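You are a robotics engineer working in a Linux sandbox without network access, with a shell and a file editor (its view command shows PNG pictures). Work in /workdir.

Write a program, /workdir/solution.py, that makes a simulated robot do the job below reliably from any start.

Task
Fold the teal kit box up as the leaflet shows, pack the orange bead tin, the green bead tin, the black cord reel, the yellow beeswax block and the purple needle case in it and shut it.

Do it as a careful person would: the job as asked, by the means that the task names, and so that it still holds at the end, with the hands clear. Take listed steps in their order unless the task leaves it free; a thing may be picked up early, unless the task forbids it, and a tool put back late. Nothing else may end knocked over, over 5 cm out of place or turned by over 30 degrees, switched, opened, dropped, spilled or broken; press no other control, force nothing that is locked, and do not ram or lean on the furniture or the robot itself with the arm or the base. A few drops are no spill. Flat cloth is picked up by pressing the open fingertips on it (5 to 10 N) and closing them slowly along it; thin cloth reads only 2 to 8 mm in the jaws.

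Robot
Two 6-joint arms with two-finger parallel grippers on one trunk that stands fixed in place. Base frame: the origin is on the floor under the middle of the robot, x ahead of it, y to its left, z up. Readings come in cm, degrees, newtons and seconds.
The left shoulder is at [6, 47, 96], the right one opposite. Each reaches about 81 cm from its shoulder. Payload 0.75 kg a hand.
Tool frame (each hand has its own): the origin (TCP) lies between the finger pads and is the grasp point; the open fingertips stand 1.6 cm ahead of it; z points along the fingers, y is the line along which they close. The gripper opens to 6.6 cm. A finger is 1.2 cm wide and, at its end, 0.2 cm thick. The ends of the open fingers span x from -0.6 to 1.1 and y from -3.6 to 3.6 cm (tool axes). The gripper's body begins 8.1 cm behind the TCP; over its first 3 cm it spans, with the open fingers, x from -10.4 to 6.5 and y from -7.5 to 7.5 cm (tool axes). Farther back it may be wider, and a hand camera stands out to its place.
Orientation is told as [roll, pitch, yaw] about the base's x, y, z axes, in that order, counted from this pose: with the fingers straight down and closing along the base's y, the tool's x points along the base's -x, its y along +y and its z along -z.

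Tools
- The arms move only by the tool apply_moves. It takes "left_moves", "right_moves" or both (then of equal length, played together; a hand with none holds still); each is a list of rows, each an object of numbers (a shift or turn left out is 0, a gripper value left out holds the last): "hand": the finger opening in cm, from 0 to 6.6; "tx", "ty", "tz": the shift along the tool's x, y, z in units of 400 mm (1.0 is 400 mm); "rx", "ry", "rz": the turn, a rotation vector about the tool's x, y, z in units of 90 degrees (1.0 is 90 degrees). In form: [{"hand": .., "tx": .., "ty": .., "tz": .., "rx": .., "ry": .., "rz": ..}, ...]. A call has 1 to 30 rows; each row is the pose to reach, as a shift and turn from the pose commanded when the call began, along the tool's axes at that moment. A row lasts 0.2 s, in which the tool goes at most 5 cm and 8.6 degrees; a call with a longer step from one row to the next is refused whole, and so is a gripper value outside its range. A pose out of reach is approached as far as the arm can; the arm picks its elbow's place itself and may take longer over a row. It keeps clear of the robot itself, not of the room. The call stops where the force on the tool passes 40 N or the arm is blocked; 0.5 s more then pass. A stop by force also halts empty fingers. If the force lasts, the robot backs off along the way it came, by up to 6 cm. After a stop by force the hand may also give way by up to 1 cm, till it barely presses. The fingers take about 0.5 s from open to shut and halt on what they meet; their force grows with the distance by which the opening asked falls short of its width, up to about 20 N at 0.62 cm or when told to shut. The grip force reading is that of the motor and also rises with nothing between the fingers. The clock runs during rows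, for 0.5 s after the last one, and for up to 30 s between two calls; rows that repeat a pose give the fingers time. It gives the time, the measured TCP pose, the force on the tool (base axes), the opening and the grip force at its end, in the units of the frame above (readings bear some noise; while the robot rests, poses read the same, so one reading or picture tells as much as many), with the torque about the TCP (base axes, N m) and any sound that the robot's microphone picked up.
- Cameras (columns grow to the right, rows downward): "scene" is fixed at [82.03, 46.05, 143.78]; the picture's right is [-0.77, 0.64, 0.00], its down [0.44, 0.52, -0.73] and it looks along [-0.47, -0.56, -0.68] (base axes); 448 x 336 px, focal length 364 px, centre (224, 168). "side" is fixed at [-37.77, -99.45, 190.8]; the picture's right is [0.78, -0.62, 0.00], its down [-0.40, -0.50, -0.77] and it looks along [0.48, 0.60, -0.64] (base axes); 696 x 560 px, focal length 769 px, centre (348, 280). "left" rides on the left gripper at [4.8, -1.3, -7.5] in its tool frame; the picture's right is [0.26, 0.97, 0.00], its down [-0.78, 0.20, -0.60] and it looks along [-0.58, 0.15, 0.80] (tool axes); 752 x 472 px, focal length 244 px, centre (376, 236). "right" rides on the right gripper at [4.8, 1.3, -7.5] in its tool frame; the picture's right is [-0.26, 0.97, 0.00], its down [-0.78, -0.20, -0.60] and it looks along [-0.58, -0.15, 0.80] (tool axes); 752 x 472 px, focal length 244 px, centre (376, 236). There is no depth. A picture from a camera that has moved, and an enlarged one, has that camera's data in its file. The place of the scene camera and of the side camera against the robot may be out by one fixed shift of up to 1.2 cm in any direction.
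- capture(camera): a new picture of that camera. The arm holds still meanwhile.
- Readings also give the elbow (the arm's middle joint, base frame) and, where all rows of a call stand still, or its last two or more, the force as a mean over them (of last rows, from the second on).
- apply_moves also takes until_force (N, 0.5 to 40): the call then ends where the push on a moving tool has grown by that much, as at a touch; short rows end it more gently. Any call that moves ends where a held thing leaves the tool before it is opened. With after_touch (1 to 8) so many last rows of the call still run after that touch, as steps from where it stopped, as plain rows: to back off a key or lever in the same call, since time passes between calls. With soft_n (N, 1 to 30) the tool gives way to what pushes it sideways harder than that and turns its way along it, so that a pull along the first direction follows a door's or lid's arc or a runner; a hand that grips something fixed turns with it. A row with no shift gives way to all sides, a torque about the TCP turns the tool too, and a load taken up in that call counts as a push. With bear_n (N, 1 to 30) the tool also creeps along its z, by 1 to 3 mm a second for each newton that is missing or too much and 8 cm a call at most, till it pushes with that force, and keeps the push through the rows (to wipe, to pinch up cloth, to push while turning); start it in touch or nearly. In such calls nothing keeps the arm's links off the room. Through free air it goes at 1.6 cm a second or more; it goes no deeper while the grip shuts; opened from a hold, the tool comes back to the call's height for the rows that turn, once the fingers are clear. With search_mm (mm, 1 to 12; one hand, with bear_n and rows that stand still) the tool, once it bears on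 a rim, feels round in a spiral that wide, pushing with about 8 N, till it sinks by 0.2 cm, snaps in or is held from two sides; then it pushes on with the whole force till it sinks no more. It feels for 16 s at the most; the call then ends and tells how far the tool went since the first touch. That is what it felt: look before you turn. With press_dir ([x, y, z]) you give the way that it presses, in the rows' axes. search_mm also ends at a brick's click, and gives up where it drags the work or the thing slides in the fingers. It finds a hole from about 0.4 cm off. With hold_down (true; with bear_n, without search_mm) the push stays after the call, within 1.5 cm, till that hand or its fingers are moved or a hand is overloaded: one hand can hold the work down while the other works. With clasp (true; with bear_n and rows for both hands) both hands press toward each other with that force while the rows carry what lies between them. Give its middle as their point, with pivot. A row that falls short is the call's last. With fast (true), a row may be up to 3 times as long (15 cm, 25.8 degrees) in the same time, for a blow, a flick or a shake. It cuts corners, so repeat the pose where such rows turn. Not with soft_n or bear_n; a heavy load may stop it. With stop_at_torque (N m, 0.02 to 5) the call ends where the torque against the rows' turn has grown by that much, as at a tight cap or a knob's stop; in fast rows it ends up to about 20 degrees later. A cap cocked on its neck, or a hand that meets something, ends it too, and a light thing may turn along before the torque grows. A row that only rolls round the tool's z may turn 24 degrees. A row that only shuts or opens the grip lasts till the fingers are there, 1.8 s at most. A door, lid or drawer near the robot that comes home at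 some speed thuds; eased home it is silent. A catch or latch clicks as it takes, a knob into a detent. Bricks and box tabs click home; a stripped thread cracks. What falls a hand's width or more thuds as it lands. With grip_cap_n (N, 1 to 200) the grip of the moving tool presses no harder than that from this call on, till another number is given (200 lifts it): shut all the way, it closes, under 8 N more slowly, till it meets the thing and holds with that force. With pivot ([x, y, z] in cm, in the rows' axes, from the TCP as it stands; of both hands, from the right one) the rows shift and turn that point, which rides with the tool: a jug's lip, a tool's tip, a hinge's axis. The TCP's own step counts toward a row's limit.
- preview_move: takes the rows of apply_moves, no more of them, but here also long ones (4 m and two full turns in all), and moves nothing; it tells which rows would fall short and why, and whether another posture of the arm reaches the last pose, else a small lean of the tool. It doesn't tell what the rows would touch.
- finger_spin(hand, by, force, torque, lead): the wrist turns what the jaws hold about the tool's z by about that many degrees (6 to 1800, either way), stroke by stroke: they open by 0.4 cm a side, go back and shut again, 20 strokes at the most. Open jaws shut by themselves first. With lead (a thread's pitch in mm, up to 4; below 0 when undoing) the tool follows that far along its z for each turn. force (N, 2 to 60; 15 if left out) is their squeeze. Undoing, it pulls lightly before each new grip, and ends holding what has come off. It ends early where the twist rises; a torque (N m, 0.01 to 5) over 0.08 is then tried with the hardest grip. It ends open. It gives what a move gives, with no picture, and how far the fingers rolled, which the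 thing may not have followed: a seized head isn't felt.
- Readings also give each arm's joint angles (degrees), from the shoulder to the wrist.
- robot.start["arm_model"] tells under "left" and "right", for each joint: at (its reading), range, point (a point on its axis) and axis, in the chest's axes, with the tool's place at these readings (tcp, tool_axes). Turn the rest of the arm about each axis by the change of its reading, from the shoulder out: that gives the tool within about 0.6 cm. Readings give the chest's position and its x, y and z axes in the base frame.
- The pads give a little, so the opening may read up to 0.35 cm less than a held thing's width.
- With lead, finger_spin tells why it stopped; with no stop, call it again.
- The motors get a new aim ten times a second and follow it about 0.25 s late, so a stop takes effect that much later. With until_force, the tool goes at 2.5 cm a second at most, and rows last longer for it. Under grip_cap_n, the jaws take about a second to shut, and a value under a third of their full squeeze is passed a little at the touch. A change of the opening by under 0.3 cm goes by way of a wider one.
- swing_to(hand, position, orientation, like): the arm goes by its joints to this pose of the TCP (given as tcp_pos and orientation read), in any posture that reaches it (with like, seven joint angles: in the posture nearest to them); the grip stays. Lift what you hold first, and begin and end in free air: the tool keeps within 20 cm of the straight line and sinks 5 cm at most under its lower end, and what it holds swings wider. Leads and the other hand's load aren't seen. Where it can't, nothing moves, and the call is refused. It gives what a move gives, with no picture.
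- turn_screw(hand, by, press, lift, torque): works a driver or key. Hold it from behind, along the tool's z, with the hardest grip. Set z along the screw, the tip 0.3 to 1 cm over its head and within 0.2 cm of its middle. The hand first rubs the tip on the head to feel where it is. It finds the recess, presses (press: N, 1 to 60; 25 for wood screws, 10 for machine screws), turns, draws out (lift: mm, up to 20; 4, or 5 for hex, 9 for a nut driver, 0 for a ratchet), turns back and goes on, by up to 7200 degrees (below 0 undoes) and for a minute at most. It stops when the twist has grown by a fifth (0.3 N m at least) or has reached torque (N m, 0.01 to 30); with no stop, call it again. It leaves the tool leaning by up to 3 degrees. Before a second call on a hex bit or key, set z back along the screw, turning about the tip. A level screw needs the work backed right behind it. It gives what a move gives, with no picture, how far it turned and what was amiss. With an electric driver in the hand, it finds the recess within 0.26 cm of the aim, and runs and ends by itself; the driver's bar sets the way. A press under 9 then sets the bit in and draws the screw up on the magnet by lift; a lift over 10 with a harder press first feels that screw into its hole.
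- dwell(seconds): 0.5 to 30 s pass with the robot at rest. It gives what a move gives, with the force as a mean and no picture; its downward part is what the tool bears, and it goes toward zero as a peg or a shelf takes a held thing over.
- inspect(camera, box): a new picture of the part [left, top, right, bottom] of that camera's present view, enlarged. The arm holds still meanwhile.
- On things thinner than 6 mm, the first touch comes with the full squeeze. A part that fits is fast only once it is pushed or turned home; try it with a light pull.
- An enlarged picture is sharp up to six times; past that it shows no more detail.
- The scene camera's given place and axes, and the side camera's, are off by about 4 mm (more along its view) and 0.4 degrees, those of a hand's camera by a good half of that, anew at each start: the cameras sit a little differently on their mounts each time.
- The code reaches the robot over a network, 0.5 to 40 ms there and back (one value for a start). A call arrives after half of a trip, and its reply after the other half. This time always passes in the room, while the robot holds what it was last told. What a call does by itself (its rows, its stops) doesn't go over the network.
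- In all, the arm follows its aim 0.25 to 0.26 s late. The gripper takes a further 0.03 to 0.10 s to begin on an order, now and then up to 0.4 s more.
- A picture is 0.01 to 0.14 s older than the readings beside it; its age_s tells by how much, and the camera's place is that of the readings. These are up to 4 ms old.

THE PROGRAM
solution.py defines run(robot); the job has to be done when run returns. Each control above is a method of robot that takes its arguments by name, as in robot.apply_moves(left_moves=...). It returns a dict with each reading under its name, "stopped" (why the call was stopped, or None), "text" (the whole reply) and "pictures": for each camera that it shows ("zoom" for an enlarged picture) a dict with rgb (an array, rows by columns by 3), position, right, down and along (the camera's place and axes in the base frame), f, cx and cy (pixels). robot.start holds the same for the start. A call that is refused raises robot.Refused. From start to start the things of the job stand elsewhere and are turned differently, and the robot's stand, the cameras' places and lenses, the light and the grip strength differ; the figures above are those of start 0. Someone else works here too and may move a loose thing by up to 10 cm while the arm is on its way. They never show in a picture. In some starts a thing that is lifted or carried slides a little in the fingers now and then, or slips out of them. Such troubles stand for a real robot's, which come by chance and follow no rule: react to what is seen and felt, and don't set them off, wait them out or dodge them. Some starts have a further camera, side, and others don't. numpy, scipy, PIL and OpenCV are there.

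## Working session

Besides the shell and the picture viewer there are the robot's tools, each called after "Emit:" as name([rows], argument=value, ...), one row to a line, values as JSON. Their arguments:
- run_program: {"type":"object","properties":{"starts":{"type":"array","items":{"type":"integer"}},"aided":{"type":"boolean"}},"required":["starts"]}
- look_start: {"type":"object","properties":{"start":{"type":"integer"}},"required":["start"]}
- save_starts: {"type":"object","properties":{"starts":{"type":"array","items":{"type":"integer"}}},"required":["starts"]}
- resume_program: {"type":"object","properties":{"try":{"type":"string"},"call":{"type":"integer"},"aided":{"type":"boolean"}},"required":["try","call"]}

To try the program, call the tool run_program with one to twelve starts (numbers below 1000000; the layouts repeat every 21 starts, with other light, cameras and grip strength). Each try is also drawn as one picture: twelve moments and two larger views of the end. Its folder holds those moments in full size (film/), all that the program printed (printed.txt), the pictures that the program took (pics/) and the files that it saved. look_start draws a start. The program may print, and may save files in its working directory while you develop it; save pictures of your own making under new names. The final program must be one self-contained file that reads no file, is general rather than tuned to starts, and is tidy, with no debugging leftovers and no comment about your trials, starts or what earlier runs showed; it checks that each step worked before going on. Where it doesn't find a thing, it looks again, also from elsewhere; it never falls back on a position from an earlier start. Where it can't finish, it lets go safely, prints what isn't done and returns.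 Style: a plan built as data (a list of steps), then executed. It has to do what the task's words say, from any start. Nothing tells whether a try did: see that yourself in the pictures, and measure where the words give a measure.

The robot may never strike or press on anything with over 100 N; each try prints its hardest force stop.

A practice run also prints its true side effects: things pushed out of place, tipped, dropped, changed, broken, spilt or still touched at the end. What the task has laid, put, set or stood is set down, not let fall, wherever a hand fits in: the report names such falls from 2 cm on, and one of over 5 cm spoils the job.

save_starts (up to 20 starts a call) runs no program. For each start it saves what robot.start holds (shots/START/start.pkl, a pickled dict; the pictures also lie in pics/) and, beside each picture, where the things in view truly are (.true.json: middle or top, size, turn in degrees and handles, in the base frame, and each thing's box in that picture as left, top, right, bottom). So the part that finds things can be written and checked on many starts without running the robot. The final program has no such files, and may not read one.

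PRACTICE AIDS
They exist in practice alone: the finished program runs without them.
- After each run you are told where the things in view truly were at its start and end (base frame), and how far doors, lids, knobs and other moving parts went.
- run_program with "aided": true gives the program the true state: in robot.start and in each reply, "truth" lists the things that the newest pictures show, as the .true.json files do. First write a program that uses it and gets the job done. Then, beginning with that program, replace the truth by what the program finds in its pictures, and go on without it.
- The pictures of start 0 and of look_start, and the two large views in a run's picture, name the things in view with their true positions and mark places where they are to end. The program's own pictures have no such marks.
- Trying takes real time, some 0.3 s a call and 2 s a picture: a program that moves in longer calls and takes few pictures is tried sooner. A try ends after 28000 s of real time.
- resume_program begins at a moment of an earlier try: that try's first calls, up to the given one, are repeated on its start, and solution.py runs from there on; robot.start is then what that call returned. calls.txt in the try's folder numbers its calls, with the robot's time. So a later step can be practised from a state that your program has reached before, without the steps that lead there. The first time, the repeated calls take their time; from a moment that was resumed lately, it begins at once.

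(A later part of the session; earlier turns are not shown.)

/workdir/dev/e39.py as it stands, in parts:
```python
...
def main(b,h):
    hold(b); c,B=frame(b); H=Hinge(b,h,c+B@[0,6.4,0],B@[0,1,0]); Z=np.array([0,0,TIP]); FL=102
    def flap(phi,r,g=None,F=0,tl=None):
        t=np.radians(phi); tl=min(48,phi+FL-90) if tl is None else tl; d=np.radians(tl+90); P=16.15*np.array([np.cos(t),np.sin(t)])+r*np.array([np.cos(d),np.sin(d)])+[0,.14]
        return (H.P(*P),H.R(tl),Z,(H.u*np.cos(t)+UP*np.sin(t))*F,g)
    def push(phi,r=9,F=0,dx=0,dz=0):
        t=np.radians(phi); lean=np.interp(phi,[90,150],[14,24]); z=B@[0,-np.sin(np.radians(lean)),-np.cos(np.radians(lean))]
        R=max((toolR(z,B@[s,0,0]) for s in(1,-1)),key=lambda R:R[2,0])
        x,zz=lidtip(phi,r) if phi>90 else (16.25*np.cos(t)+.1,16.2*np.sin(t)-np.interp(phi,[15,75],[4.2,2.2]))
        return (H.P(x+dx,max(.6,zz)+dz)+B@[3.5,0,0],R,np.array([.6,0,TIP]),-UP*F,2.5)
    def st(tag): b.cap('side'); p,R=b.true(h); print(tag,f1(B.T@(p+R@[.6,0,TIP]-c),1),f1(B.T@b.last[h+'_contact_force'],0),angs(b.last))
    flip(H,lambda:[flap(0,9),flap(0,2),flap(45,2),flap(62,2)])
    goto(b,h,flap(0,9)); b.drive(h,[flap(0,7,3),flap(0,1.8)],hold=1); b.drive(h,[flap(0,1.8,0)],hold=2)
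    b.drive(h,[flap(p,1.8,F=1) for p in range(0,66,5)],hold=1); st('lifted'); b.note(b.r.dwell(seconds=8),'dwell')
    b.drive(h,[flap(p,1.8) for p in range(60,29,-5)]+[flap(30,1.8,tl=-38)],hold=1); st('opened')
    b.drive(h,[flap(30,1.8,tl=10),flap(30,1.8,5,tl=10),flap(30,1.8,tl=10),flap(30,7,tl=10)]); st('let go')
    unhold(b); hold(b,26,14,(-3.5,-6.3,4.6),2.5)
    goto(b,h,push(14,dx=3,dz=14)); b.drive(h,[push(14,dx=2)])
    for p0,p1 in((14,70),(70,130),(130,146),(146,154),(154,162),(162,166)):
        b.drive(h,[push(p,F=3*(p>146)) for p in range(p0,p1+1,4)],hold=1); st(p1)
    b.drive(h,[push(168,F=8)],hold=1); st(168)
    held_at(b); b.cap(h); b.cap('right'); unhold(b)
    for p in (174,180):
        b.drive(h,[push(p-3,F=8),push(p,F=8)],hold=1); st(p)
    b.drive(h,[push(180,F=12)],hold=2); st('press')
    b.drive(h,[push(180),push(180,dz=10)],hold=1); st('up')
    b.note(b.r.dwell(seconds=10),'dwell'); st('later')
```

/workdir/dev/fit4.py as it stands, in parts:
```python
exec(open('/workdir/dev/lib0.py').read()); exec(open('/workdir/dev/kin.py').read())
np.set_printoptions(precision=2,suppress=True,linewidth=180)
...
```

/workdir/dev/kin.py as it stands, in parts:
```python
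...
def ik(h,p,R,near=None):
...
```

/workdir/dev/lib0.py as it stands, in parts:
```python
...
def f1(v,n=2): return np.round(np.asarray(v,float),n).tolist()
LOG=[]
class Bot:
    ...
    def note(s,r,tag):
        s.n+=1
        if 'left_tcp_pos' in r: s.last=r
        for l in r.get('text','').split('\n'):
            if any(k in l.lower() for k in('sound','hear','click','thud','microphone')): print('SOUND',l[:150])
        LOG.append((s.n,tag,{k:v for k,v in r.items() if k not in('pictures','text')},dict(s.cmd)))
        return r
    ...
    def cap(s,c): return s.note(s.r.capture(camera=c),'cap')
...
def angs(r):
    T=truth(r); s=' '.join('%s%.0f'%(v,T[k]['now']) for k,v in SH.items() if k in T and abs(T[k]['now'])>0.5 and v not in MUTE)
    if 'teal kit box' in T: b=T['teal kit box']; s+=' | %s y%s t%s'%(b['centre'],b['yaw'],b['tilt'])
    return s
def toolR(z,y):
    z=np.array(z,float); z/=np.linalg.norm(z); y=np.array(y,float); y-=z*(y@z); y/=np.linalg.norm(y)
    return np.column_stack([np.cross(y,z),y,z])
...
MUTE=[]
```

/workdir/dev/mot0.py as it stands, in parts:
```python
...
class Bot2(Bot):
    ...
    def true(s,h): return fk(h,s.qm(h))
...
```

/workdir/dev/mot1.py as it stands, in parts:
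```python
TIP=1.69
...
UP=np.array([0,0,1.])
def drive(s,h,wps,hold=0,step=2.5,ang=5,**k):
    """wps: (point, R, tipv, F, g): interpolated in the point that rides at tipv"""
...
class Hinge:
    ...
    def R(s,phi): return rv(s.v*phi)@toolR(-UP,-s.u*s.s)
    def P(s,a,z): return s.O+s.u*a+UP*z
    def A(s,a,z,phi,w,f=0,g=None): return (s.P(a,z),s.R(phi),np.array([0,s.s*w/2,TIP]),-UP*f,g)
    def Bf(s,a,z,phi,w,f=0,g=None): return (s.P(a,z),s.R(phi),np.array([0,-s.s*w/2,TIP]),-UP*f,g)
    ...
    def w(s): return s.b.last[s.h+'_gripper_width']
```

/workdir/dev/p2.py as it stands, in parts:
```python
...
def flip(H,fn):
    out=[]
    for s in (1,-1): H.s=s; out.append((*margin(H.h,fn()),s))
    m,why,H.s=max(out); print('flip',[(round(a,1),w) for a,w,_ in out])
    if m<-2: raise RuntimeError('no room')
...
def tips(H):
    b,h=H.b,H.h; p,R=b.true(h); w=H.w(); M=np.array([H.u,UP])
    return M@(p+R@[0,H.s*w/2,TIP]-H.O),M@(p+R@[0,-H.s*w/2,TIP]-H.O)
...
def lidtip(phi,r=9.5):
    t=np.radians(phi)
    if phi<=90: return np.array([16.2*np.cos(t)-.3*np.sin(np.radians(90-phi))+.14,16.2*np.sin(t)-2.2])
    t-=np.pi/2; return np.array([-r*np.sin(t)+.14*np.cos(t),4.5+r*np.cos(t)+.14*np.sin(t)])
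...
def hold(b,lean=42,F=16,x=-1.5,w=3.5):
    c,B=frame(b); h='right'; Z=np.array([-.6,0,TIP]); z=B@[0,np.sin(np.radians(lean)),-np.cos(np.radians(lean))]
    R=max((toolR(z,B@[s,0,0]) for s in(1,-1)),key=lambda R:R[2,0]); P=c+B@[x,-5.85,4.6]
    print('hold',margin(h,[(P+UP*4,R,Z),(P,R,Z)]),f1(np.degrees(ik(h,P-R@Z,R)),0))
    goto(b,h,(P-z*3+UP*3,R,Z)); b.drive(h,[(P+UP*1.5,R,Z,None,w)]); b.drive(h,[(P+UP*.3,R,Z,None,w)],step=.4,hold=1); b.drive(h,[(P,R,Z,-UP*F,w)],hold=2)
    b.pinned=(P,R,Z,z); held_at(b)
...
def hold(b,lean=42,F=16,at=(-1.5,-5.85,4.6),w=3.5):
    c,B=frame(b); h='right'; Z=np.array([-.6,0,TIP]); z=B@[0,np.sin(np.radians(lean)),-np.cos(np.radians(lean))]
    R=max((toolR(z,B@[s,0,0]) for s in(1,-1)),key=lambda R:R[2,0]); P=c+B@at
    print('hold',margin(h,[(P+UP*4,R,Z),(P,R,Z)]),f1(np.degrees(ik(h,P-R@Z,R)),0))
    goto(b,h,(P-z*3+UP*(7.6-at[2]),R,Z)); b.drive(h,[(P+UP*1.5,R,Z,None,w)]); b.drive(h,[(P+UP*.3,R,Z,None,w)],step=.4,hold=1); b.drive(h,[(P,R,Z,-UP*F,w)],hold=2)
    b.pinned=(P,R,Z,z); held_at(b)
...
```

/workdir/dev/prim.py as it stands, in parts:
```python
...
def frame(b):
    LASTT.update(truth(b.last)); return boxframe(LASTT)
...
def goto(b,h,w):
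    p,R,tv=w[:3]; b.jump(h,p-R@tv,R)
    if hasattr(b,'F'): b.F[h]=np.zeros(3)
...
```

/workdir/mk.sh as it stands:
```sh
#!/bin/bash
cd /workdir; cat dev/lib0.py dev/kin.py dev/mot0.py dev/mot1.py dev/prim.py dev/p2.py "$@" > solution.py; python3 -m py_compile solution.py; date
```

```bash
cd /workdir && python3 - <<'EOF'
s=open('/workdir/dev/lib0.py').read()
i=s.index("        for l in r.get('text'"); j=s.index("        LOG.append")
s=s[:i]+"        if 'heard' in r: print('HEARD',r['heard'])\n"+s[j:]
open('/workdir/dev/lib0.py','w').write(s)
s=open('/workdir/dev/e39.py').read()
s=s.replace("""    b.drive(h,[flap(p,1.8) for p in range(60,29,-5)]+[flap(30,1.8,tl=-38)],hold=1); st('opened')
    b.drive(h,[flap(30,1.8,tl=10),flap(30,1.8,5,tl=10),flap(30,1.8,tl=10),flap(30,7,tl=10)]); st('let go')""",
"""    b.drive(h,[flap(60,1.8,tl=-22)],hold=1); st('opened'); b.note(b.r.dwell(seconds=10),'dwell')
    b.drive(h,[flap(p,1.8,tl=-22+(60-p)*.5) for p in range(55,29,-5)]+[flap(30,1.8,5,tl=-7),flap(30,1.8,tl=-7),flap(30,7,tl=-7)]); st('let go')""")
s=s.replace("hold(b,26,14,(-3.5,-6.3,4.6),2.5)","hold(b,30,14,(-3.5,-6.4,4.6),2.5)")
s=s.replace("((14,70),(70,130),(130,146),(146,154),(154,162),(162,166))","((14,70),(70,130),(130,138),(138,146),(146,154),(154,162),(162,166))").replace("F=3*(p>146)","F=3*(p>138)")
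s=s.replace("b.drive(h,[push(180,F=12)],hold=2); st('press')","b.drive(h,[push(180,F=8)],hold=2); st('press')")
s=s.replace("b.drive(h,[push(180),push(180,dz=10)],hold=1); st('up')","b.drive(h,[push(180),push(180,dz=1)],hold=2); st('up1'); b.drive(h,[push(180,dz=10)],hold=1); st('up')")
open('/workdir/dev/e40.py','w').write(s)
EOF
./mk.sh dev/e40.py
```

```text
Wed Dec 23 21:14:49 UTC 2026
```

Emit:
resume_program(try="050_start9", call=620, aided=true)

```text
start 9: the program ran to its end; ended at 1249 s after 56 calls; force stops 0; side effects: kit box flap is still touched; picture: runs/059_start9/film.png
truly, at the start (base frame, cm): teal kit box middle [37.9, 7.4, 74.1], turned -82.0 degrees; orange bead tin middle [39.0, -19.6, 75.0], turned 92.0 degrees; teal kit box inside top [38.1, 7.4, 74.3], turned -82.0 degrees; green bead tin middle [28.4, -14.0, 75.0], turned 93.0 degrees; black cord reel middle [47.0, -20.6, 75.1], turned -157.0 degrees; yellow beeswax block middle [52.5, -11.2, 74.9], turned -32.0 degrees; purple needle case middle [38.1, -11.8, 74.8], turned -72.0 degrees; teal kit box front wall middle [29.4, 6.2, 74.1], turned to -0.0 degrees (shut 90.0, open 0.0); teal kit box wall top middle [27.0, 5.8, 74.1], turned to -0.0 degrees (shut 90.0, open 0.0); teal kit box right side middle [39.4, -3.4, 74.1], turned to 0.0 degrees (shut 90.0, open 0.0); teal kit box inner wall middle [24.5, 5.5, 74.1], turned to 0.0 degrees (shut 90.0, open 0.0); teal kit box right front ear middle [30.7, -4.5, 74.1], turned to -0.0 degrees (shut 90.0, open 0.0); teal kit box back wall middle [46.4, 8.5, 74.1], turned to -0.0 degrees (shut 90.0, open 0.0); teal kit box left side middle [36.4, 18.1, 74.1], turned to 0.0 degrees (shut 90.0, open 0.0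); teal kit box left front ear middle [27.7, 16.8, 74.1], turned to -0.0 degrees (shut 90.0, open 0.0); teal kit box right back ear middle [47.8, -2.2, 74.1], turned to 0.0 degrees (shut 90.0, open 0.0)
truly, at the end (base frame, cm): teal kit box middle [42.7, 4.8, 74.1], turned 3.0 degrees; orange bead tin middle [39.0, -19.6, 75.0], turned 92.0 degrees; teal kit box inside top [42.7, 5.0, 74.3], turned 3.0 degrees; green bead tin middle [28.4, -14.0, 75.0], turned 93.0 degrees; black cord reel middle [47.0, -20.6, 75.1], turned -157.0 degrees; yellow beeswax block middle [52.5, -11.2, 74.9], turned -32.0 degrees; purple needle case middle [37.1, -14.1, 74.8], turned -39.0 degrees; teal kit box lid flap middle [42.6, 6.9, 89.6], turned to -7.3 degrees (shut 90.0, open 0.0); teal kit box lid middle [42.4, 10.5, 82.9], turned to 61.9 degrees (shut 90.0, open 0.0); teal kit box right lid wing middle [50.3, 9.5, 82.4], turned to 101.3 degrees (shut 90.0, open 0.0); teal kit box wall top middle [43.0, -1.3, 78.4], turned to 94.1 degrees (shut 90.0, open 0.0); teal kit box front wall middle [43.0, -1.6, 76.3], turned to 89.3 degrees (shut 90.0, open 0.0); teal kit box inner wall middle [43.0, -0.9, 76.3], turned to 84.9 degrees (shut 90.0, open 0.0); teal kit box left lid wing middle [34.2, 8.6, 82.4], turned to 87.6 degrees (shut 90.0, open 0.0); teal kit box right back ear middle [48.6, 11.3, 76.3], turned to 87.3 degrees (shut 90.0, open 0.0); teal kit box back wall middle [42.3, 12.3, 76.0], turned to 58.0 degrees (shut 90.0, open 0.0)
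truly, parts that move: teal kit box front wall turns from 90 (shut) to 0 (open) degrees: -0 at the start, -0 to 90.5 on the way, 89.3 at the end; teal kit box wall top turns from 90 (shut) to 0 (open) degrees: -0 at the start, -0 to 95.2 on the way, 94.1 at the end; teal kit box right side turns from 90 (shut) to 0 (open) degrees: 0 at the start, 0 to 89.9 on the way, 89.9 at the end; teal kit box inner wall turns from 90 (shut) to 0 (open) degrees: 0 at the start, 0 to 97.8 on the way, 84.9 at the end; teal kit box right front ear turns from 90 (shut) to 0 (open) degrees: -0 at the start, -0 to -0 on the way, -0 at the end; teal kit box back wall turns from 90 (shut) to 0 (open) degrees: -0 at the start, -0.1 to 90.6 on the way, 58 at the end; teal kit box left side turns from 90 (shut) to 0 (open) degrees: 0 at the start, 0 to 89.8 on the way, 89.8 at the end; teal kit box left front ear turns from 90 (shut) to 0 (open) degrees: -0 at the start, -0 to 89.9 on the way, 89.7 at the end
hold (np.float64(2.67213602035858), 'joint') [43.0, 54.0, 64.0, 49.0, 53.0, 88.0]
  right tip [-1.55, -5.78, 4.18] [-5.3, -4.4, 23.5] LB84 RB85 | [41.3, 9.5, 74.2] y17.0 t0
flip [(np.float64(1.0), 'joint'), (np.float64(1.0), 'joint')]
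lifted [0.5, 11.8, 16.1] [-6.0, 13.0, -0.0] LID12 LW88 RW102 FL70 | [41.4, 9.5, 74.3] y17.0 t2
opened [0.6, 15.2, 15.8] [4.0, -6.0, -3.0] LID5 LW88 RW102 FL9 | [41.4, 9.5, 74.5] y17.0 t3
let go [0.6, 21.1, 15.3] [-0.0, -0.0, -4.0] LB84 LW88 FL48 | [41.4, 9.5, 74.2] y17.0 t1
unpinned RB85 BW26 LW88 RW102 FL48 | [41.3, 9.3, 74.2] y17.0 t0
hold (np.float64(3.3800001382000024), 'joint') [47.0, 50.0, 66.0, 33.0, 53.0, 102.0]
  right tip [-3.54, -6.49, 4.43] [-0.6, -3.0, 24.0] LB84 RW102 FL48 | [41.3, 9.3, 74.1] y17.0 t0
70 [3.6, 12.3, 12.7] [-4.0, 8.0, 1.0] LB88 LID8 LW88 RW102 FL54 | [41.3, 9.3, 74.2] y17.0 t0
130 [3.7, 1.0, 11.4] [-5.0, 8.0, 2.0] RB90 LID37 LW88 RW102 FL54 | [41.3, 9.3, 74.2] y17.0 t0
138 [3.8, 0.0, 10.6] [-4.0, 8.0, 2.0] RB90 LID46 LW88 RW102 FL54 | [41.3, 9.3, 74.2] y17.0 t0
146 [3.6, -0.6, 9.1] [2.0, 0.0, 4.0] RB90 LID56 LW88 RW102 FL54 | [41.3, 9.3, 74.1] y17.0 t0
154 [3.7, -0.7, 8.2] [-6.0, 15.0, 13.0] RB89 LID70 LW87 RW102 FL29 | [41.4, 9.3, 74.1] y17.0 t0
162 [3.8, -1.4, 6.7] [-1.0, 6.0, 6.0] RB89 BW86 LID80 LW87 RW102 FL-21 | [41.5, 9.4, 74.1] y17.0 t0
166 [3.8, -1.6, 6.2] [-3.0, 7.0, 6.0] RB89 BW87 LID84 LW87 RW102 FL-36 | [41.5, 9.4, 74.1] y17.0 t0
168 [3.7, -1.6, 5.2] [1.0, 0.0, 6.0] RB89 BW87 LID91 LW88 RW101 FL-55 | [41.5, 9.4, 74.1] y17.0 t0
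  right tip [-3.35, -7.31, 4.0] [-0.7, -6.0, 23.0] RB89 BW87 LID91 LW88 RW101 FL-55 | [41.5, 9.4, 74.1] y17.0 t0
unpinned RB89 BW89 LID92 RW101 FL-35 | [41.1, 9.7, 74.1] y15.0 t0
174 [3.5, -1.7, 4.8] [-3.0, 8.0, 15.0] RB90 BW89 LID92 RW101 FL-50 | [41.2, 9.6, 74.1] y15.0 t0
180 [3.6, -2.1, 4.5] [-4.0, 9.0, 20.0] RB90 BW88 LID96 RW101 FL-69 | [41.5, 9.1, 74.1] y14.0 t0
press [3.6, -2.1, 4.5] [-3.0, 10.0, 20.0] RB90 BW88 LID96 RW101 FL-69 | [41.5, 9.1, 74.1] y14.0 t0
up1 [3.6, -2.4, 5.7] [1.0, -0.0, -3.0] RB89 BW87 LID88 RW101 FL-10 | [41.5, 9.0, 74.1] y14.0 t0
up [3.6, -2.6, 14.6] [0.0, 0.0, -4.0] RB87 BW59 LID62 LW88 RW101 FL-9 | [42.6, 5.1, 74.1] y4.0 t0
later [3.6, -2.7, 15.0] [3.0, -3.0, -4.0] RB87 BW58 LID62 LW88 RW101 FL-7 | [42.7, 4.8, 74.1] y3.0 t0
```

```bash
cd /workdir && sed -n '/^6[2-5][0-9] /p' runs/059_start9/calls.txt | tr '\n' ';'; cat > dev/e41.py <<'EOF'
MUTE[:]='LS RS LF RF FW WT IW'.split()
def main(b,h):
    hold(b,48,14,(0,-6.1,4.6),4); c,B=frame(b); H=Hinge(b,h,c+B@[0,6.4,0],B@[0,1,0]); C=np.array([.6,0,TIP])
    def lean(a):
        z=B@[0,-np.sin(np.radians(a)),-np.cos(np.radians(a))]; return max((toolR(z,B@[s,0,0]) for s in(1,-1)),key=lambda R:R[2,0])
    def push(phi,F=0,dx=0,dz=0,r=None):
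        t=np.radians(phi); r=r or np.interp(phi,[90,135],[9.4,5.5])
        x,zz=lidtip(phi,r) if phi>90 else (16.25*np.cos(t)+.1,16.2*np.sin(t)-np.interp(phi,[15,75],[4.2,2.2]))
        return (H.P(x+dx,max(.6,zz)+dz),lean(np.interp(phi,[90,150],[14,28])),C,-UP*F,4)
    def st(tag): b.cap('side'); p,R=b.true(h); q,Q=b.true('right'); print(tag,f1((B.T@(p+R@C-c))[1:],1),f1((B.T@b.last[h+'_contact_force'])[1:],0),f1((B.T@(q+Q@C-c))[1:],1),f1((B.T@b.last['right_contact_force'])[1:],0),angs(b.last))
    goto(b,h,push(14,dx=3,dz=14)); b.drive(h,[push(14,dx=2)])
    for p0,p1 in((14,70),(70,130),(130,146)):
        b.drive(h,[push(p,F=4*(p>130)) for p in range(p0,p1+1,4)],hold=1); st(p1)
    rt=lambda y,z,a=26,F=0:(c+B@[0,y,z],lean(-a),C,-UP*F,4)
    b.drive('right',[rt(-5.3,5.6,48),rt(-8.5,6.5,48),rt(-9.5,10.5,30)]); st('left alone')
    b.drive(h,[push(150,F=4)],hold=1); st(150)
    b.drive('right',[rt(-6.9,11)]); b.cap('right')
    for y,z in((-6.5,9.3),(-5.85,8),(-5.6,7)):
        b.drive('right',[rt(y,z)],step=.5,hold=1); st('tuck')
    b.drive('right',[rt(-5.4,5.4),rt(-5.4,5.1,F=12)],step=.5,hold=2); st('horn')
    for p in (156,162,168,172):
        b.drive(h,[push(p-3,F=7),push(p,F=8)],hold=1); st(p)
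    b.drive('right',[rt(-5.5,5.3),rt(-8,6),rt(-20,9)]); st('right off')
    b.drive(h,[push(180,F=8,r=7),push(180,F=14,r=8)],hold=2); st('press')
    b.drive(h,[push(180,r=8),push(180,dz=1,r=8)],hold=2); st('up1'); b.drive(h,[push(180,dz=10)],hold=1); st('up')
    b.note(b.r.dwell(seconds=20),'dwell'); st('later'); b.cap(h)
EOF
./mk.sh dev/e41.py
```

```text
620 1156.7 s swing_to;621 1156.7 s capture;622 1156.8 s capture;623 1156.8 s capture;624 1159.8 s swing_to;625 1160.8 s apply_moves;626 1162.4 s apply_moves;627 1164.0 s apply_moves;628 1166.7 s swing_to;629 1168.2 s apply_moves;630 1170.0 s apply_moves;631 1174.0 s apply_moves;632 1174.0 s capture;633 1182.6 s dwell;634 1186.3 s apply_moves;635 1186.4 s capture;636 1196.9 s dwell;637 1199.9 s apply_moves;638 1199.9 s capture;639 1202.7 s apply_moves;640 1203.8 s swing_to;641 1204.8 s apply_moves;642 1206.3 s apply_moves;643 1207.9 s apply_moves;644 1211.8 s swing_to;645 1213.7 s apply_moves;646 1217.5 s apply_moves;647 1217.5 s capture;648 1221.5 s apply_moves;649 1221.5 s capture;650 1222.9 s apply_moves;651 1222.9 s capture;652 1224.3 s apply_moves;653 1224.3 s capture;654 1225.7 s apply_moves;655 1225.8 s capture;656 1227.1 s apply_moves;657 1227.2 s capture;658 1228.3 s apply_moves;659 1228.4 s capture;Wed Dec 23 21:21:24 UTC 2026
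```

Emit:
resume_program(try="059_start9", call=640, aided=true)

```text
start 9: the program ran to its end; ended at 1268 s after 48 calls; force stops 0; side effects: none; picture: runs/060_start9/film.png
truly, at the start (base frame, cm): teal kit box middle [37.9, 7.4, 74.1], turned -82.0 degrees; orange bead tin middle [39.0, -19.6, 75.0], turned 92.0 degrees; teal kit box inside top [38.1, 7.4, 74.3], turned -82.0 degrees; green bead tin middle [28.4, -14.0, 75.0], turned 93.0 degrees; black cord reel middle [47.0, -20.6, 75.1], turned -157.0 degrees; yellow beeswax block middle [52.5, -11.2, 74.9], turned -32.0 degrees; purple needle case middle [38.1, -11.8, 74.8], turned -72.0 degrees; teal kit box front wall middle [29.4, 6.2, 74.1], turned to -0.0 degrees (shut 90.0, open 0.0); teal kit box wall top middle [27.0, 5.8, 74.1], turned to -0.0 degrees (shut 90.0, open 0.0); teal kit box right side middle [39.4, -3.4, 74.1], turned to 0.0 degrees (shut 90.0, open 0.0); teal kit box inner wall middle [24.5, 5.5, 74.1], turned to 0.0 degrees (shut 90.0, open 0.0); teal kit box right front ear middle [30.7, -4.5, 74.1], turned to -0.0 degrees (shut 90.0, open 0.0); teal kit box back wall middle [46.4, 8.5, 74.1], turned to -0.0 degrees (shut 90.0, open 0.0); teal kit box left side middle [36.4, 18.1, 74.1], turned to 0.0 degrees (shut 90.0, open 0.0); teal kit box left front ear middle [27.7, 16.8, 74.1], turned to -0.0 degrees (shut 90.0, open 0.0); teal kit box right back ear middle [47.8, -2.2, 74.1], turned to 0.0 degrees (shut 90.0, open 0.0)
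truly, at the end (base frame, cm): teal kit box middle [43.4, 2.6, 74.2], turned 17.0 degrees; orange bead tin middle [39.0, -19.6, 75.0], turned 92.0 degrees; teal kit box inside top [43.3, 2.8, 74.3], turned 17.0 degrees; green bead tin middle [28.4, -14.0, 75.0], turned 93.0 degrees; black cord reel middle [47.0, -20.6, 75.1], turned -157.0 degrees; yellow beeswax block middle [52.5, -11.2, 74.9], turned -32.0 degrees; purple needle case middle [37.1, -14.1, 74.8], turned -39.0 degrees; teal kit box lid flap middle [41.7, 8.0, 90.6], turned to 7.2 degrees (shut 90.0, open 0.0); teal kit box lid middle [41.1, 9.9, 83.3], turned to 51.7 degrees (shut 90.0, open 0.0); teal kit box wall top middle [45.2, -3.2, 78.4], turned to 95.1 degrees (shut 90.0, open 0.0); teal kit box left lid wing middle [33.7, 6.0, 83.2], turned to 87.7 degrees (shut 90.0, open 0.0); teal kit box front wall middle [45.3, -3.5, 76.3], turned to 89.3 degrees (shut 90.0, open 0.0); teal kit box inner wall middle [45.0, -2.9, 76.3], turned to 83.9 degrees (shut 90.0, open 0.0); teal kit box back wall middle [41.1, 10.0, 75.9], turned to 52.1 degrees (shut 90.0, open 0.0); teal kit box left back ear middle [35.6, 6.7, 76.3], turned to 86.7 degrees (shut 90.0, open 0.0); teal kit box left side middle [35.1, 0.1, 76.3], turned to 89.8 degrees (shut 90.0, open 0.0)
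truly, parts that move: teal kit box front wall turns from 90 (shut) to 0 (open) degrees: -0 at the start, -0 to 89.7 on the way, 89.3 at the end; teal kit box wall top turns from 90 (shut) to 0 (open) degrees: -0 at the start, -0 to 95.2 on the way, 95.1 at the end; teal kit box right side turns from 90 (shut) to 0 (open) degrees: 0 at the start, 0 to 89.8 on the way, 89.8 at the end; teal kit box inner wall turns from 90 (shut) to 0 (open) degrees: 0 at the start, 0 to 97.8 on the way, 83.9 at the end; teal kit box right front ear turns from 90 (shut) to 0 (open) degrees: -0 at the start, -0 to 89.6 on the way, 89.5 at the end; teal kit box back wall turns from 90 (shut) to 0 (open) degrees: -0 at the start, -0.1 to 91.2 on the way, 52.1 at the end; teal kit box left side turns from 90 (shut) to 0 (open) degrees: 0 at the start, 0 to 89.8 on the way, 89.8 at the end; teal kit box left front ear turns from 90 (shut) to 0 (open) degrees: -0 at the start, -0 to 89.9 on the way, 89.5 at the end
hold (np.float64(2.139774756618465), 'joint') [40.0, 56.0, 62.0, 57.0, 55.0, 82.0]
  right tip [-0.16, -5.7, 4.14] [-3.2, -3.1, 22.4] LB84 FL48 | [41.3, 9.0, 74.1] y17.0 t0
70 [12.3, 12.7] [6.0, -0.0] [-4.9, 5.0] [-2.0, 22.0] LID9 LW88 RW102 FL50 | [41.3, 9.0, 74.2] y17.0 t0
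130 [2.7, 9.2] [-1.0, 5.0] [-4.9, 5.0] [-3.0, 23.0] BW91 LID39 LW88 RW102 FL50 | [41.4, 9.0, 74.1] y17.0 t0
146 [2.2, 7.1] [-1.0, 5.0] [-4.9, 5.0] [-2.0, 22.0] LB90 BW91 LID58 RW102 FL50 | [41.4, 9.0, 74.1] y17.0 t0
left alone [2.2, 7.0] [-0.0, 4.0] [-9.4, 10.4] [-1.0, -4.0] LB90 RB90 BW91 LID56 LW88 RW102 FL50 | [41.4, 8.6, 74.1] y17.0 t0
150 [2.1, 6.7] [-0.0, 4.0] [-9.5, 10.4] [-0.0, -4.0] LB90 RB90 BW91 LID62 LW88 RW102 FL50 | [41.4, 8.6, 74.1] y17.0 t0
tuck [2.1, 6.7] [-0.0, 5.0] [-6.6, 9.6] [1.0, 2.0] LB90 RB90 BW91 LID62 RW102 FL50 | [41.4, 8.6, 74.1] y17.0 t0
tuck [2.1, 6.5] [-1.0, 4.0] [-6.3, 8.1] [-9.0, 2.0] LB90 RB90 BW90 LID65 RW102 FL70 | [41.4, 8.8, 74.2] y17.0 t0
tuck [2.2, 6.4] [-0.0, 3.0] [-6.0, 7.4] [-3.0, 4.0] LB90 RB90 BW90 LID68 FL80 | [41.4, 9.0, 74.1] y18.0 t0
horn [2.2, 6.4] [-2.0, 4.0] [-6.4, 1.2] [-4.0, 4.0] LB90 BW90 LID73 RW102 FL55 | [40.9, 10.1, 74.1] y17.0 t0
156 [2.3, 5.6] [6.0, 8.0] [-6.4, 1.2] [-6.0, 2.0] LB90 RB90 BW90 LID83 FL51 | [40.9, 10.2, 74.1] y17.0 t0
162 [2.1, 5.4] [13.0, 18.0] [-6.8, 1.1] [-7.0, 3.0] LB91 RB91 BW91 LID83 FL46 | [41.0, 10.1, 74.1] y17.0 t0
168 [1.9, 5.4] [14.0, 23.0] [-7.0, 1.1] [-8.0, 4.0] LB95 RB95 BW91 LID83 FL46 | [41.2, 9.9, 74.1] y17.0 t0
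172 [1.7, 5.4] [15.0, 26.0] [-7.2, 1.1] [-8.0, 4.0] LB101 RB101 BW91 LID83 FL46 | [41.3, 9.8, 74.1] y17.0 t0
right off [1.6, 5.0] [9.0, 18.0] [-20.1, 8.9] [3.0, -3.0] LB95 RB95 BW91 LID88 LW88 RW102 FL-17 | [41.5, 9.7, 74.1] y17.0 t0
press [-1.0, 5.0] [16.0, 32.0] [-20.1, 9.0] [3.0, -3.0] LB95 RB95 BW91 LID88 LW88 RW102 FL-17 | [42.8, 7.4, 74.1] y18.0 t0
up1 [-1.5, 5.8] [-1.0, -4.0] [-20.1, 9.0] [3.0, -3.0] LB90 RB90 BW90 LID81 LW88 RW102 FL7 | [42.5, 6.7, 74.2] y18.0 t0
up [0.8, 14.8] [-6.0, -4.0] [-20.2, 9.0] [4.0, -4.0] BW52 LID52 LW88 RW102 FL7 | [43.4, 2.6, 74.2] y17.0 t0
later [0.9, 15.0] [-3.0, -1.0] [-20.2, 9.3] [2.0, -2.0] BW52 LID52 LW88 RW102 FL7 | [43.4, 2.6, 74.2] y17.0 t0
```

```bash
cd /workdir && cat > dev/e42.py <<'EOF'
MUTE[:]='LS RS LF RF FW WT IW'.split()
def main(b,h):
    hold(b,48,14,(0,-6.1,4.6),4); c,B=frame(b); H=Hinge(b,h,c+B@[0,6.4,0],B@[0,1,0]); C=np.array([.6,0,TIP]); W=6.3
    def lean(a):
        z=B@[0,-np.sin(np.radians(a)),-np.cos(np.radians(a))]; return max((toolR(z,B@[s,0,0]) for s in(1,-1)),key=lambda R:R[2,0])
    def push(phi,F=0,dx=0,dz=0,w=0):
        t=np.radians(phi); r=np.interp(phi,[90,135],[9.4,5.6])
        x,zz=lidtip(phi,r) if phi>90 else (16.25*np.cos(t)+.1,16.2*np.sin(t)-np.interp(phi,[15,75],[4.2,2.2]))
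        return H.A(x+dx+.15,max(.6,zz)+dz,-26,w,F,w)
    def Q(lam,a=.2,F=4,Fy=0,dz=0):
        l=np.radians(lam); n=np.array([np.cos(l),np.sin(l)]); Bp=np.array([a,3.3]); gap=(np.array([0,4.5])-Bp)@n+.22
        tl=90-lam+np.degrees(np.arcsin(gap/W)); p=H.Bf(a,3.3+dz,-tl,W,g=W); return (*p[:3],-UP*F-H.u*Fy,W)
    def st(tag):
        b.cap('side'); q,R=b.true('right'); A,Bt=tips(H); print(tag,f1(A+[6.4,0],1),f1(Bt+[6.4,0],1),f1((B.T@b.last[h+'_contact_force'])[1:],0),f1((B.T@(q+R@C-c))[1:],1),f1((B.T@b.last['right_contact_force'])[1:],0),angs(b.last))
    flip(H,lambda:[push(p) for p in range(14,150,20)]+[Q(58),Q(70),Q(90)]); print([int(np.degrees(ik(h,P-R@tv,R)[4])) for P,R,tv,*_ in[push(p) for p in range(14,150,20)]+[Q(58),Q(70),Q(90)]])
    goto(b,h,push(14,dx=3,dz=14)); b.drive(h,[push(14,dx=2)])
    for p0,p1 in((14,70),(70,146)):
        b.drive(h,[push(p,F=4*(p>130)) for p in range(p0,p1+1,4)],hold=1); st(p1)
    b.drive(h,[push(146,F=4,w=W)]*3+[Q(56,1.),Q(57)],hold=1); st('Q')
    rt=lambda y,z,a=48,F=0:(c+B@[0,y,z],lean(-a),C,B@[0,F,-F*.3],4)
    b.drive('right',[rt(-5.3,5.6),rt(-8.5,6.5),rt(-9.5,10.5)]); b.drive(h,[Q(60)],hold=1); st('left alone')
    b.drive('right',[rt(-6.7,10.6)]); b.cap('right')
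    for y,z,F,lam in((-6.2,9.3,0,60),(-5.5,8,2.5,62),(-4.9,7.1,5,65),(-4.7,6.4,6,69)):
        b.drive(h,[Q(lam,Fy=F)]); b.drive('right',[rt(y,z,F=F)],step=.5,hold=1); st('tuck')
    for lam in (73,78):
        b.drive(h,[Q(lam,F=10,Fy=6)],hold=1); st(lam)
    b.drive('right',[rt(-6,6.4),rt(-8,7),rt(-20,9)]); b.drive(h,[Q(80,F=10)]); st('right off')
    b.drive(h,[Q(93,F=16)],hold=2); st('press')
    b.drive(h,[Q(90,F=0),Q(90,a=.8,F=0,dz=1)],hold=2); st('up1'); b.drive(h,[Q(90,a=1,F=0,dz=12)],hold=1); st('up')
    b.note(b.r.dwell(seconds=20),'dwell'); st('later'); b.cap(h)
EOF
./mk.sh dev/e42.py
```

```text
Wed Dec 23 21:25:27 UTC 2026
```

Emit:
resume_program(try="059_start9", call=640, aided=true)

```text
start 9: the program ran to its end; ended at 1268 s after 48 calls; force stops 0; side effects: none; picture: runs/061_start9/film.png
truly, at the start (base frame, cm): teal kit box middle [37.9, 7.4, 74.1], turned -82.0 degrees; orange bead tin middle [39.0, -19.6, 75.0], turned 92.0 degrees; teal kit box inside top [38.1, 7.4, 74.3], turned -82.0 degrees; green bead tin middle [28.4, -14.0, 75.0], turned 93.0 degrees; black cord reel middle [47.0, -20.6, 75.1], turned -157.0 degrees; yellow beeswax block middle [52.5, -11.2, 74.9], turned -32.0 degrees; purple needle case middle [38.1, -11.8, 74.8], turned -72.0 degrees; teal kit box front wall middle [29.4, 6.2, 74.1], turned to -0.0 degrees (shut 90.0, open 0.0); teal kit box wall top middle [27.0, 5.8, 74.1], turned to -0.0 degrees (shut 90.0, open 0.0); teal kit box right side middle [39.4, -3.4, 74.1], turned to 0.0 degrees (shut 90.0, open 0.0); teal kit box inner wall middle [24.5, 5.5, 74.1], turned to 0.0 degrees (shut 90.0, open 0.0); teal kit box right front ear middle [30.7, -4.5, 74.1], turned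 to -0.0 degrees (shut 90.0, open 0.0); teal kit box back wall middle [46.4, 8.5, 74.1], turned to -0.0 degrees (shut 90.0, open 0.0); teal kit box left side middle [36.4, 18.1, 74.1], turned to 0.0 degrees (shut 90.0, open 0.0); teal kit box left front ear middle [27.7, 16.8, 74.1], turned to -0.0 degrees (shut 90.0, open 0.0); teal kit box right back ear middle [47.8, -2.2, 74.1], turned to 0.0 degrees (shut 90.0, open 0.0)
truly, at the end (base frame, cm): teal kit box middle [43.3, 4.0, 74.2], turned 18.0 degrees; orange bead tin middle [39.0, -19.6, 75.0], turned 92.0 degrees; teal kit box inside top [43.2, 4.2, 74.3], turned 18.0 degrees; green bead tin middle [28.4, -14.0, 75.0], turned 93.0 degrees; black cord reel middle [47.0, -20.6, 75.1], turned -157.0 degrees; yellow beeswax block middle [52.5, -11.2, 74.9], turned -32.0 degrees; purple needle case middle [37.1, -14.1, 74.8], turned -39.0 degrees; teal kit box lid flap middle [41.6, 9.0, 90.3], turned to 25.8 degrees (shut 90.0, open 0.0); teal kit box lid middle [40.9, 11.3, 83.3], turned to 51.6 degrees (shut 90.0, open 0.0); teal kit box wall top middle [45.2, -1.8, 78.4], turned to 95.1 degrees (shut 90.0, open 0.0); teal kit box front wall middle [45.3, -2.1, 76.3], turned to 89.3 degrees (shut 90.0, open 0.0); teal kit box right lid wing middle [48.8, 12.3, 83.2], turned to 101.7 degrees (shut 90.0, open 0.0); teal kit box left lid wing middle [33.5, 7.2, 83.2], turned to 87.5 degrees (shut 90.0, open 0.0); teal kit box inner wall middle [45.1, -1.4, 76.3], turned to 84.0 degrees (shut 90.0, open 0.0); teal kit box back wall middle [40.8, 11.4, 75.9], turned to 52.0 degrees (shut 90.0, open 0.0); teal kit box left back ear middle [35.4, 7.9, 76.3], turned to 86.7 degrees (shut 90.0, open 0.0)
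truly, parts that move: teal kit box front wall turns from 90 (shut) to 0 (open) degrees: -0 at the start, -0 to 89.6 on the way, 89.3 at the end; teal kit box wall top turns from 90 (shut) to 0 (open) degrees: -0 at the start, -0 to 95.2 on the way, 95.1 at the end; teal kit box right side turns from 90 (shut) to 0 (open) degrees: 0 at the start, 0 to 89.8 on the way, 89.8 at the end; teal kit box inner wall turns from 90 (shut) to 0 (open) degrees: 0 at the start, 0 to 84 on the way, 84 at the end; teal kit box right front ear turns from 90 (shut) to 0 (open) degrees: -0 at the start, -0 to 89.7 on the way, 89.5 at the end; teal kit box back wall turns from 90 (shut) to 0 (open) degrees: -0 at the start, -0 to 90.7 on the way, 52 at the end; teal kit box left side turns from 90 (shut) to 0 (open) degrees: 0 at the start, 0 to 89.8 on the way, 89.8 at the end; teal kit box left front ear turns from 90 (shut) to 0 (open) degrees: -0 at the start, -0 to -0 on the way, -0 at the end
hold (np.float64(2.139774756618465), 'joint') [40.0, 56.0, 62.0, 57.0, 55.0, 82.0]
  right tip [-0.17, -5.72, 4.16] [-2.2, -3.5, 21.4] LB84 FL48 | [41.3, 9.0, 74.1] y17.0 t0
flip [(-50, 'wrap'), (np.float64(0.2), 'mat')]
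[22, 26, 31, 36, 37, 35, 32, 25, 22, 40]
70 [12.4, 12.8] [12.4, 12.8] [7.0, 1.0] [-4.9, 5.0] [-2.0, 22.0] LID10 LW88 RW102 FL48 | [41.3, 9.0, 74.1] y17.0 t0
146 [2.7, 6.8] [2.7, 6.8] [5.0, 4.0] [-4.9, 5.0] [-2.0, 23.0] LB90 BW91 LID58 LW88 FL48 | [41.4, 9.0, 74.1] y17.0 t0
Q [2.4, 6.7] [7.0, 2.5] [-1.0, 4.0] [-4.9, 5.0] [-2.0, 22.0] LB90 RB90 BW90 LID62 FL38 | [41.4, 8.9, 74.1] y17.0 t0
left alone [2.5, 6.2] [7.4, 2.2] [3.0, 3.0] [-9.5, 10.5] [5.0, -4.0] LB90 RB90 BW89 LID68 LW88 FL38 | [41.4, 8.7, 74.1] y16.0 t0
tuck [2.4, 6.2] [7.4, 2.2] [3.0, 2.0] [-6.4, 9.3] [-4.0, 4.0] LB90 RB90 BW89 LID68 FL42 | [41.4, 8.6, 74.2] y16.0 t0
tuck [2.1, 6.1] [7.1, 2.3] [3.0, 0.0] [-5.5, 8.2] [-7.0, 3.0] LB90 RB90 BW90 LID70 FL66 | [41.1, 8.8, 74.2] y17.0 t0
tuck [1.4, 6.2] [6.6, 2.5] [7.0, 2.0] [-5.1, 7.0] [-12.0, 6.0] LB89 RB89 BW86 LID81 FL66 | [41.1, 9.0, 74.2] y18.0 t1
tuck [1.4, 5.9] [6.9, 2.6] [12.0, 4.0] [-5.1, 6.4] [-13.0, 8.0] LB89 RB89 BW86 LID84 FL59 | [41.0, 9.2, 74.1] y18.0 t0
73 [1.5, 5.1] [7.1, 2.2] [5.0, 5.0] [-4.6, 6.1] [-7.0, 3.0] LB89 RB89 BW87 LID88 FL39 | [40.9, 9.4, 74.1] y18.0 t0
78 [1.2, 4.9] [7.0, 2.3] [8.0, 8.0] [-2.7, 6.1] [-4.0, 3.0] LB90 RB90 BW91 LID86 FL22 | [40.8, 9.4, 74.1] y19.0 t0
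right off [1.1, 4.8] [7.1, 2.4] [4.0, 11.0] [-20.2, 8.9] [2.0, -4.0] LB90 RB90 BW90 LID88 LW88 RW102 | [40.8, 9.4, 74.1] y19.0 t0
press [0.6, 4.7] [6.8, 3.6] [13.0, 30.0] [-20.2, 8.9] [0.0, -4.0] LB90 RB90 BW91 LID88 LW88 RW102 | [41.3, 8.9, 74.1] y19.0 t0
up1 [0.9, 5.9] [7.1, 4.5] [-7.0, -3.0] [-20.2, 8.9] [1.0, -5.0] LB89 RB89 BW86 LID81 LW88 RW102 | [41.5, 8.7, 74.2] y19.0 t0
up [1.3, 16.8] [7.4, 15.4] [-0.0, -4.0] [-20.2, 9.0] [1.0, -3.0] BW52 LID52 LW88 RW102 FL26 | [43.3, 4.0, 74.2] y18.0 t0
later [1.2, 17.3] [7.3, 15.8] [-2.0, -2.0] [-20.2, 9.2] [1.0, -3.0] BW52 LID52 LW88 RW102 FL26 | [43.3, 4.0, 74.2] y18.0 t0
```

```bash
cd /workdir && cat >> dev/p2.py <<'EOF'
OFF={'left':np.zeros(3),'right':np.zeros(3)}
def servo(b,h,wps,n=3,tol=.12,**k):
    sh=lambda w:(w[0]+OFF[h],*w[1:])
    b.drive(h,[sh(w) for w in wps],hold=1,**k); w=wps[-1]
    for i in range(n):
        p,R=b.true(h); e=w[0]-(p+R@w[2])
        if np.linalg.norm(e)<tol: break
        OFF[h]=np.clip(OFF[h]+.8*e,-1.5,1.5); b.drive(h,[sh(w)],hold=1)
EOF
cat > dev/e43.py <<'EOF'
MUTE[:]='LS RS LF RF FW WT IW LB RB LW RW'.split()
def main(b,h):
    c,B=frame(b); H=Hinge(b,h,c+B@[0,6.4,0],B@[0,1,0]); C=np.array([.6,0,TIP]); W=6.3; Z=np.array([0,0,TIP])
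    def flap(phi,r,g=None,F=0,tl=None):
        t=np.radians(phi); d=np.radians(tl+90); P=16.15*np.array([np.cos(t),np.sin(t)])+r*np.array([np.cos(d),np.sin(d)])+[0,.14]
        return (H.P(*P),H.R(tl),Z,(H.u*np.cos(t)+UP*np.sin(t))*F,g)
    p,R=b.true(h); H.s=max((1,-1),key=lambda s:(setattr(H,'s',s),np.trace(H.R(48).T@R))[1])
    b.drive(h,[flap(60,1.8,tl=-14)],hold=1); b.note(b.r.dwell(seconds=10),'dwell')
    b.drive(h,[flap(p,1.8,tl=-14+(60-p)*.5) for p in range(55,29,-5)]+[flap(30,1.8,5,tl=1),flap(30,1.8,tl=1),flap(30,7,tl=1)]); b.cap('side'); print(angs(b.last))
    p,R=b.true('right'); b.drive('right',[(p+UP*3,R,np.zeros(3),None,4)]); b.cap('side')
    hold(b,50,14,(0,-6.1,4.6),4); c,B=frame(b); H=Hinge(b,h,c+B@[0,6.4,0],B@[0,1,0])
    def lean(a):
        z=B@[0,-np.sin(np.radians(a)),-np.cos(np.radians(a))]; return max((toolR(z,B@[s,0,0]) for s in(1,-1)),key=lambda R:R[2,0])
    def push(phi,F=0,dx=0,dz=0,w=0):
        t=np.radians(phi); r=np.interp(phi,[90,135],[9.4,5.6])
        x,zz=lidtip(phi,r) if phi>90 else (16.25*np.cos(t)+.1,16.2*np.sin(t)-np.interp(phi,[15,75],[4.2,2.2]))
        return H.A(x+dx+.15,max(.6,zz)+dz,-26,w,F,w)
    def Q(lam,a=.2,F=0,Fy=0,dz=0):
        l=np.radians(lam); n=np.array([np.cos(l),np.sin(l)]); Bp=np.array([a,3.3]); gap=(np.array([0,4.5])-Bp)@n+.25
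        tl=90-lam+np.degrees(np.arcsin(gap/W)); p=H.Bf(a,3.3+dz,-tl,W,g=W); return (*p[:3],-UP*F-H.u*Fy,W)
    def st(tag):
        b.cap('side'); q,R=b.true('right'); A,Bt=tips(H); print(tag,f1(A+[6.4,0],1),f1(Bt+[6.4,0],1),f1((B.T@b.last[h+'_contact_force'])[1:],0),f1((B.T@(q+R@C-c))[1:],1),f1((B.T@b.last['right_contact_force'])[1:],0),angs(b.last))
    flip(H,lambda:[push(p) for p in range(14,150,20)]+[Q(58),Q(70),Q(90)])
    goto(b,h,push(14,dx=3,dz=14)); b.drive(h,[push(14,dx=2)])
    b.drive(h,[push(p) for p in range(14,143,4)],hold=1); st(142)
    servo(b,h,[push(142,w=W)]*3+[Q(54,1.),Q(55)]); st('Q')
    rt=lambda y,z,a=48,F=0:(c+B@[0,y,z],lean(-a),C,B@[0,F,-F*.3],4)
    b.drive('right',[rt(-5.3,5.6),rt(-9,6.5),rt(-9.5,10.5)]); servo(b,h,[Q(60)]); st('left alone')
    servo(b,'right',[rt(-7,10.3)])
    for y,z,F,lam in((-6.3,9.3,0,60),(-5.4,8.6,2,60),(-4.5,8.2,4,61),(-4.5,7.2,5,66),(-4.7,6.5,5,71)):
        servo(b,h,[Q(lam,Fy=F)],n=1); servo(b,'right',[rt(y,z,F=F)],step=.5,n=2); st('tuck')
    for lam in (75,79):
        servo(b,h,[Q(lam,F=4,Fy=5)],n=2); st(lam)
    b.drive('right',[rt(-6,6.6),rt(-8,7),rt(-20,9)]); servo(b,h,[Q(82,F=5)]); st('right off')
    b.drive(h,[Q(93,F=14)],hold=2); st('press')
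    b.drive(h,[Q(90,F=0),Q(90,a=.8,F=0,dz=1)],hold=2); st('up1'); b.drive(h,[Q(90,a=1,F=0,dz=12)],hold=1); st('up')
    b.note(b.r.dwell(seconds=20),'dwell'); st('later'); b.cap(h)
EOF
./mk.sh dev/e43.py
```

```text
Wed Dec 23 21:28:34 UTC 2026
```

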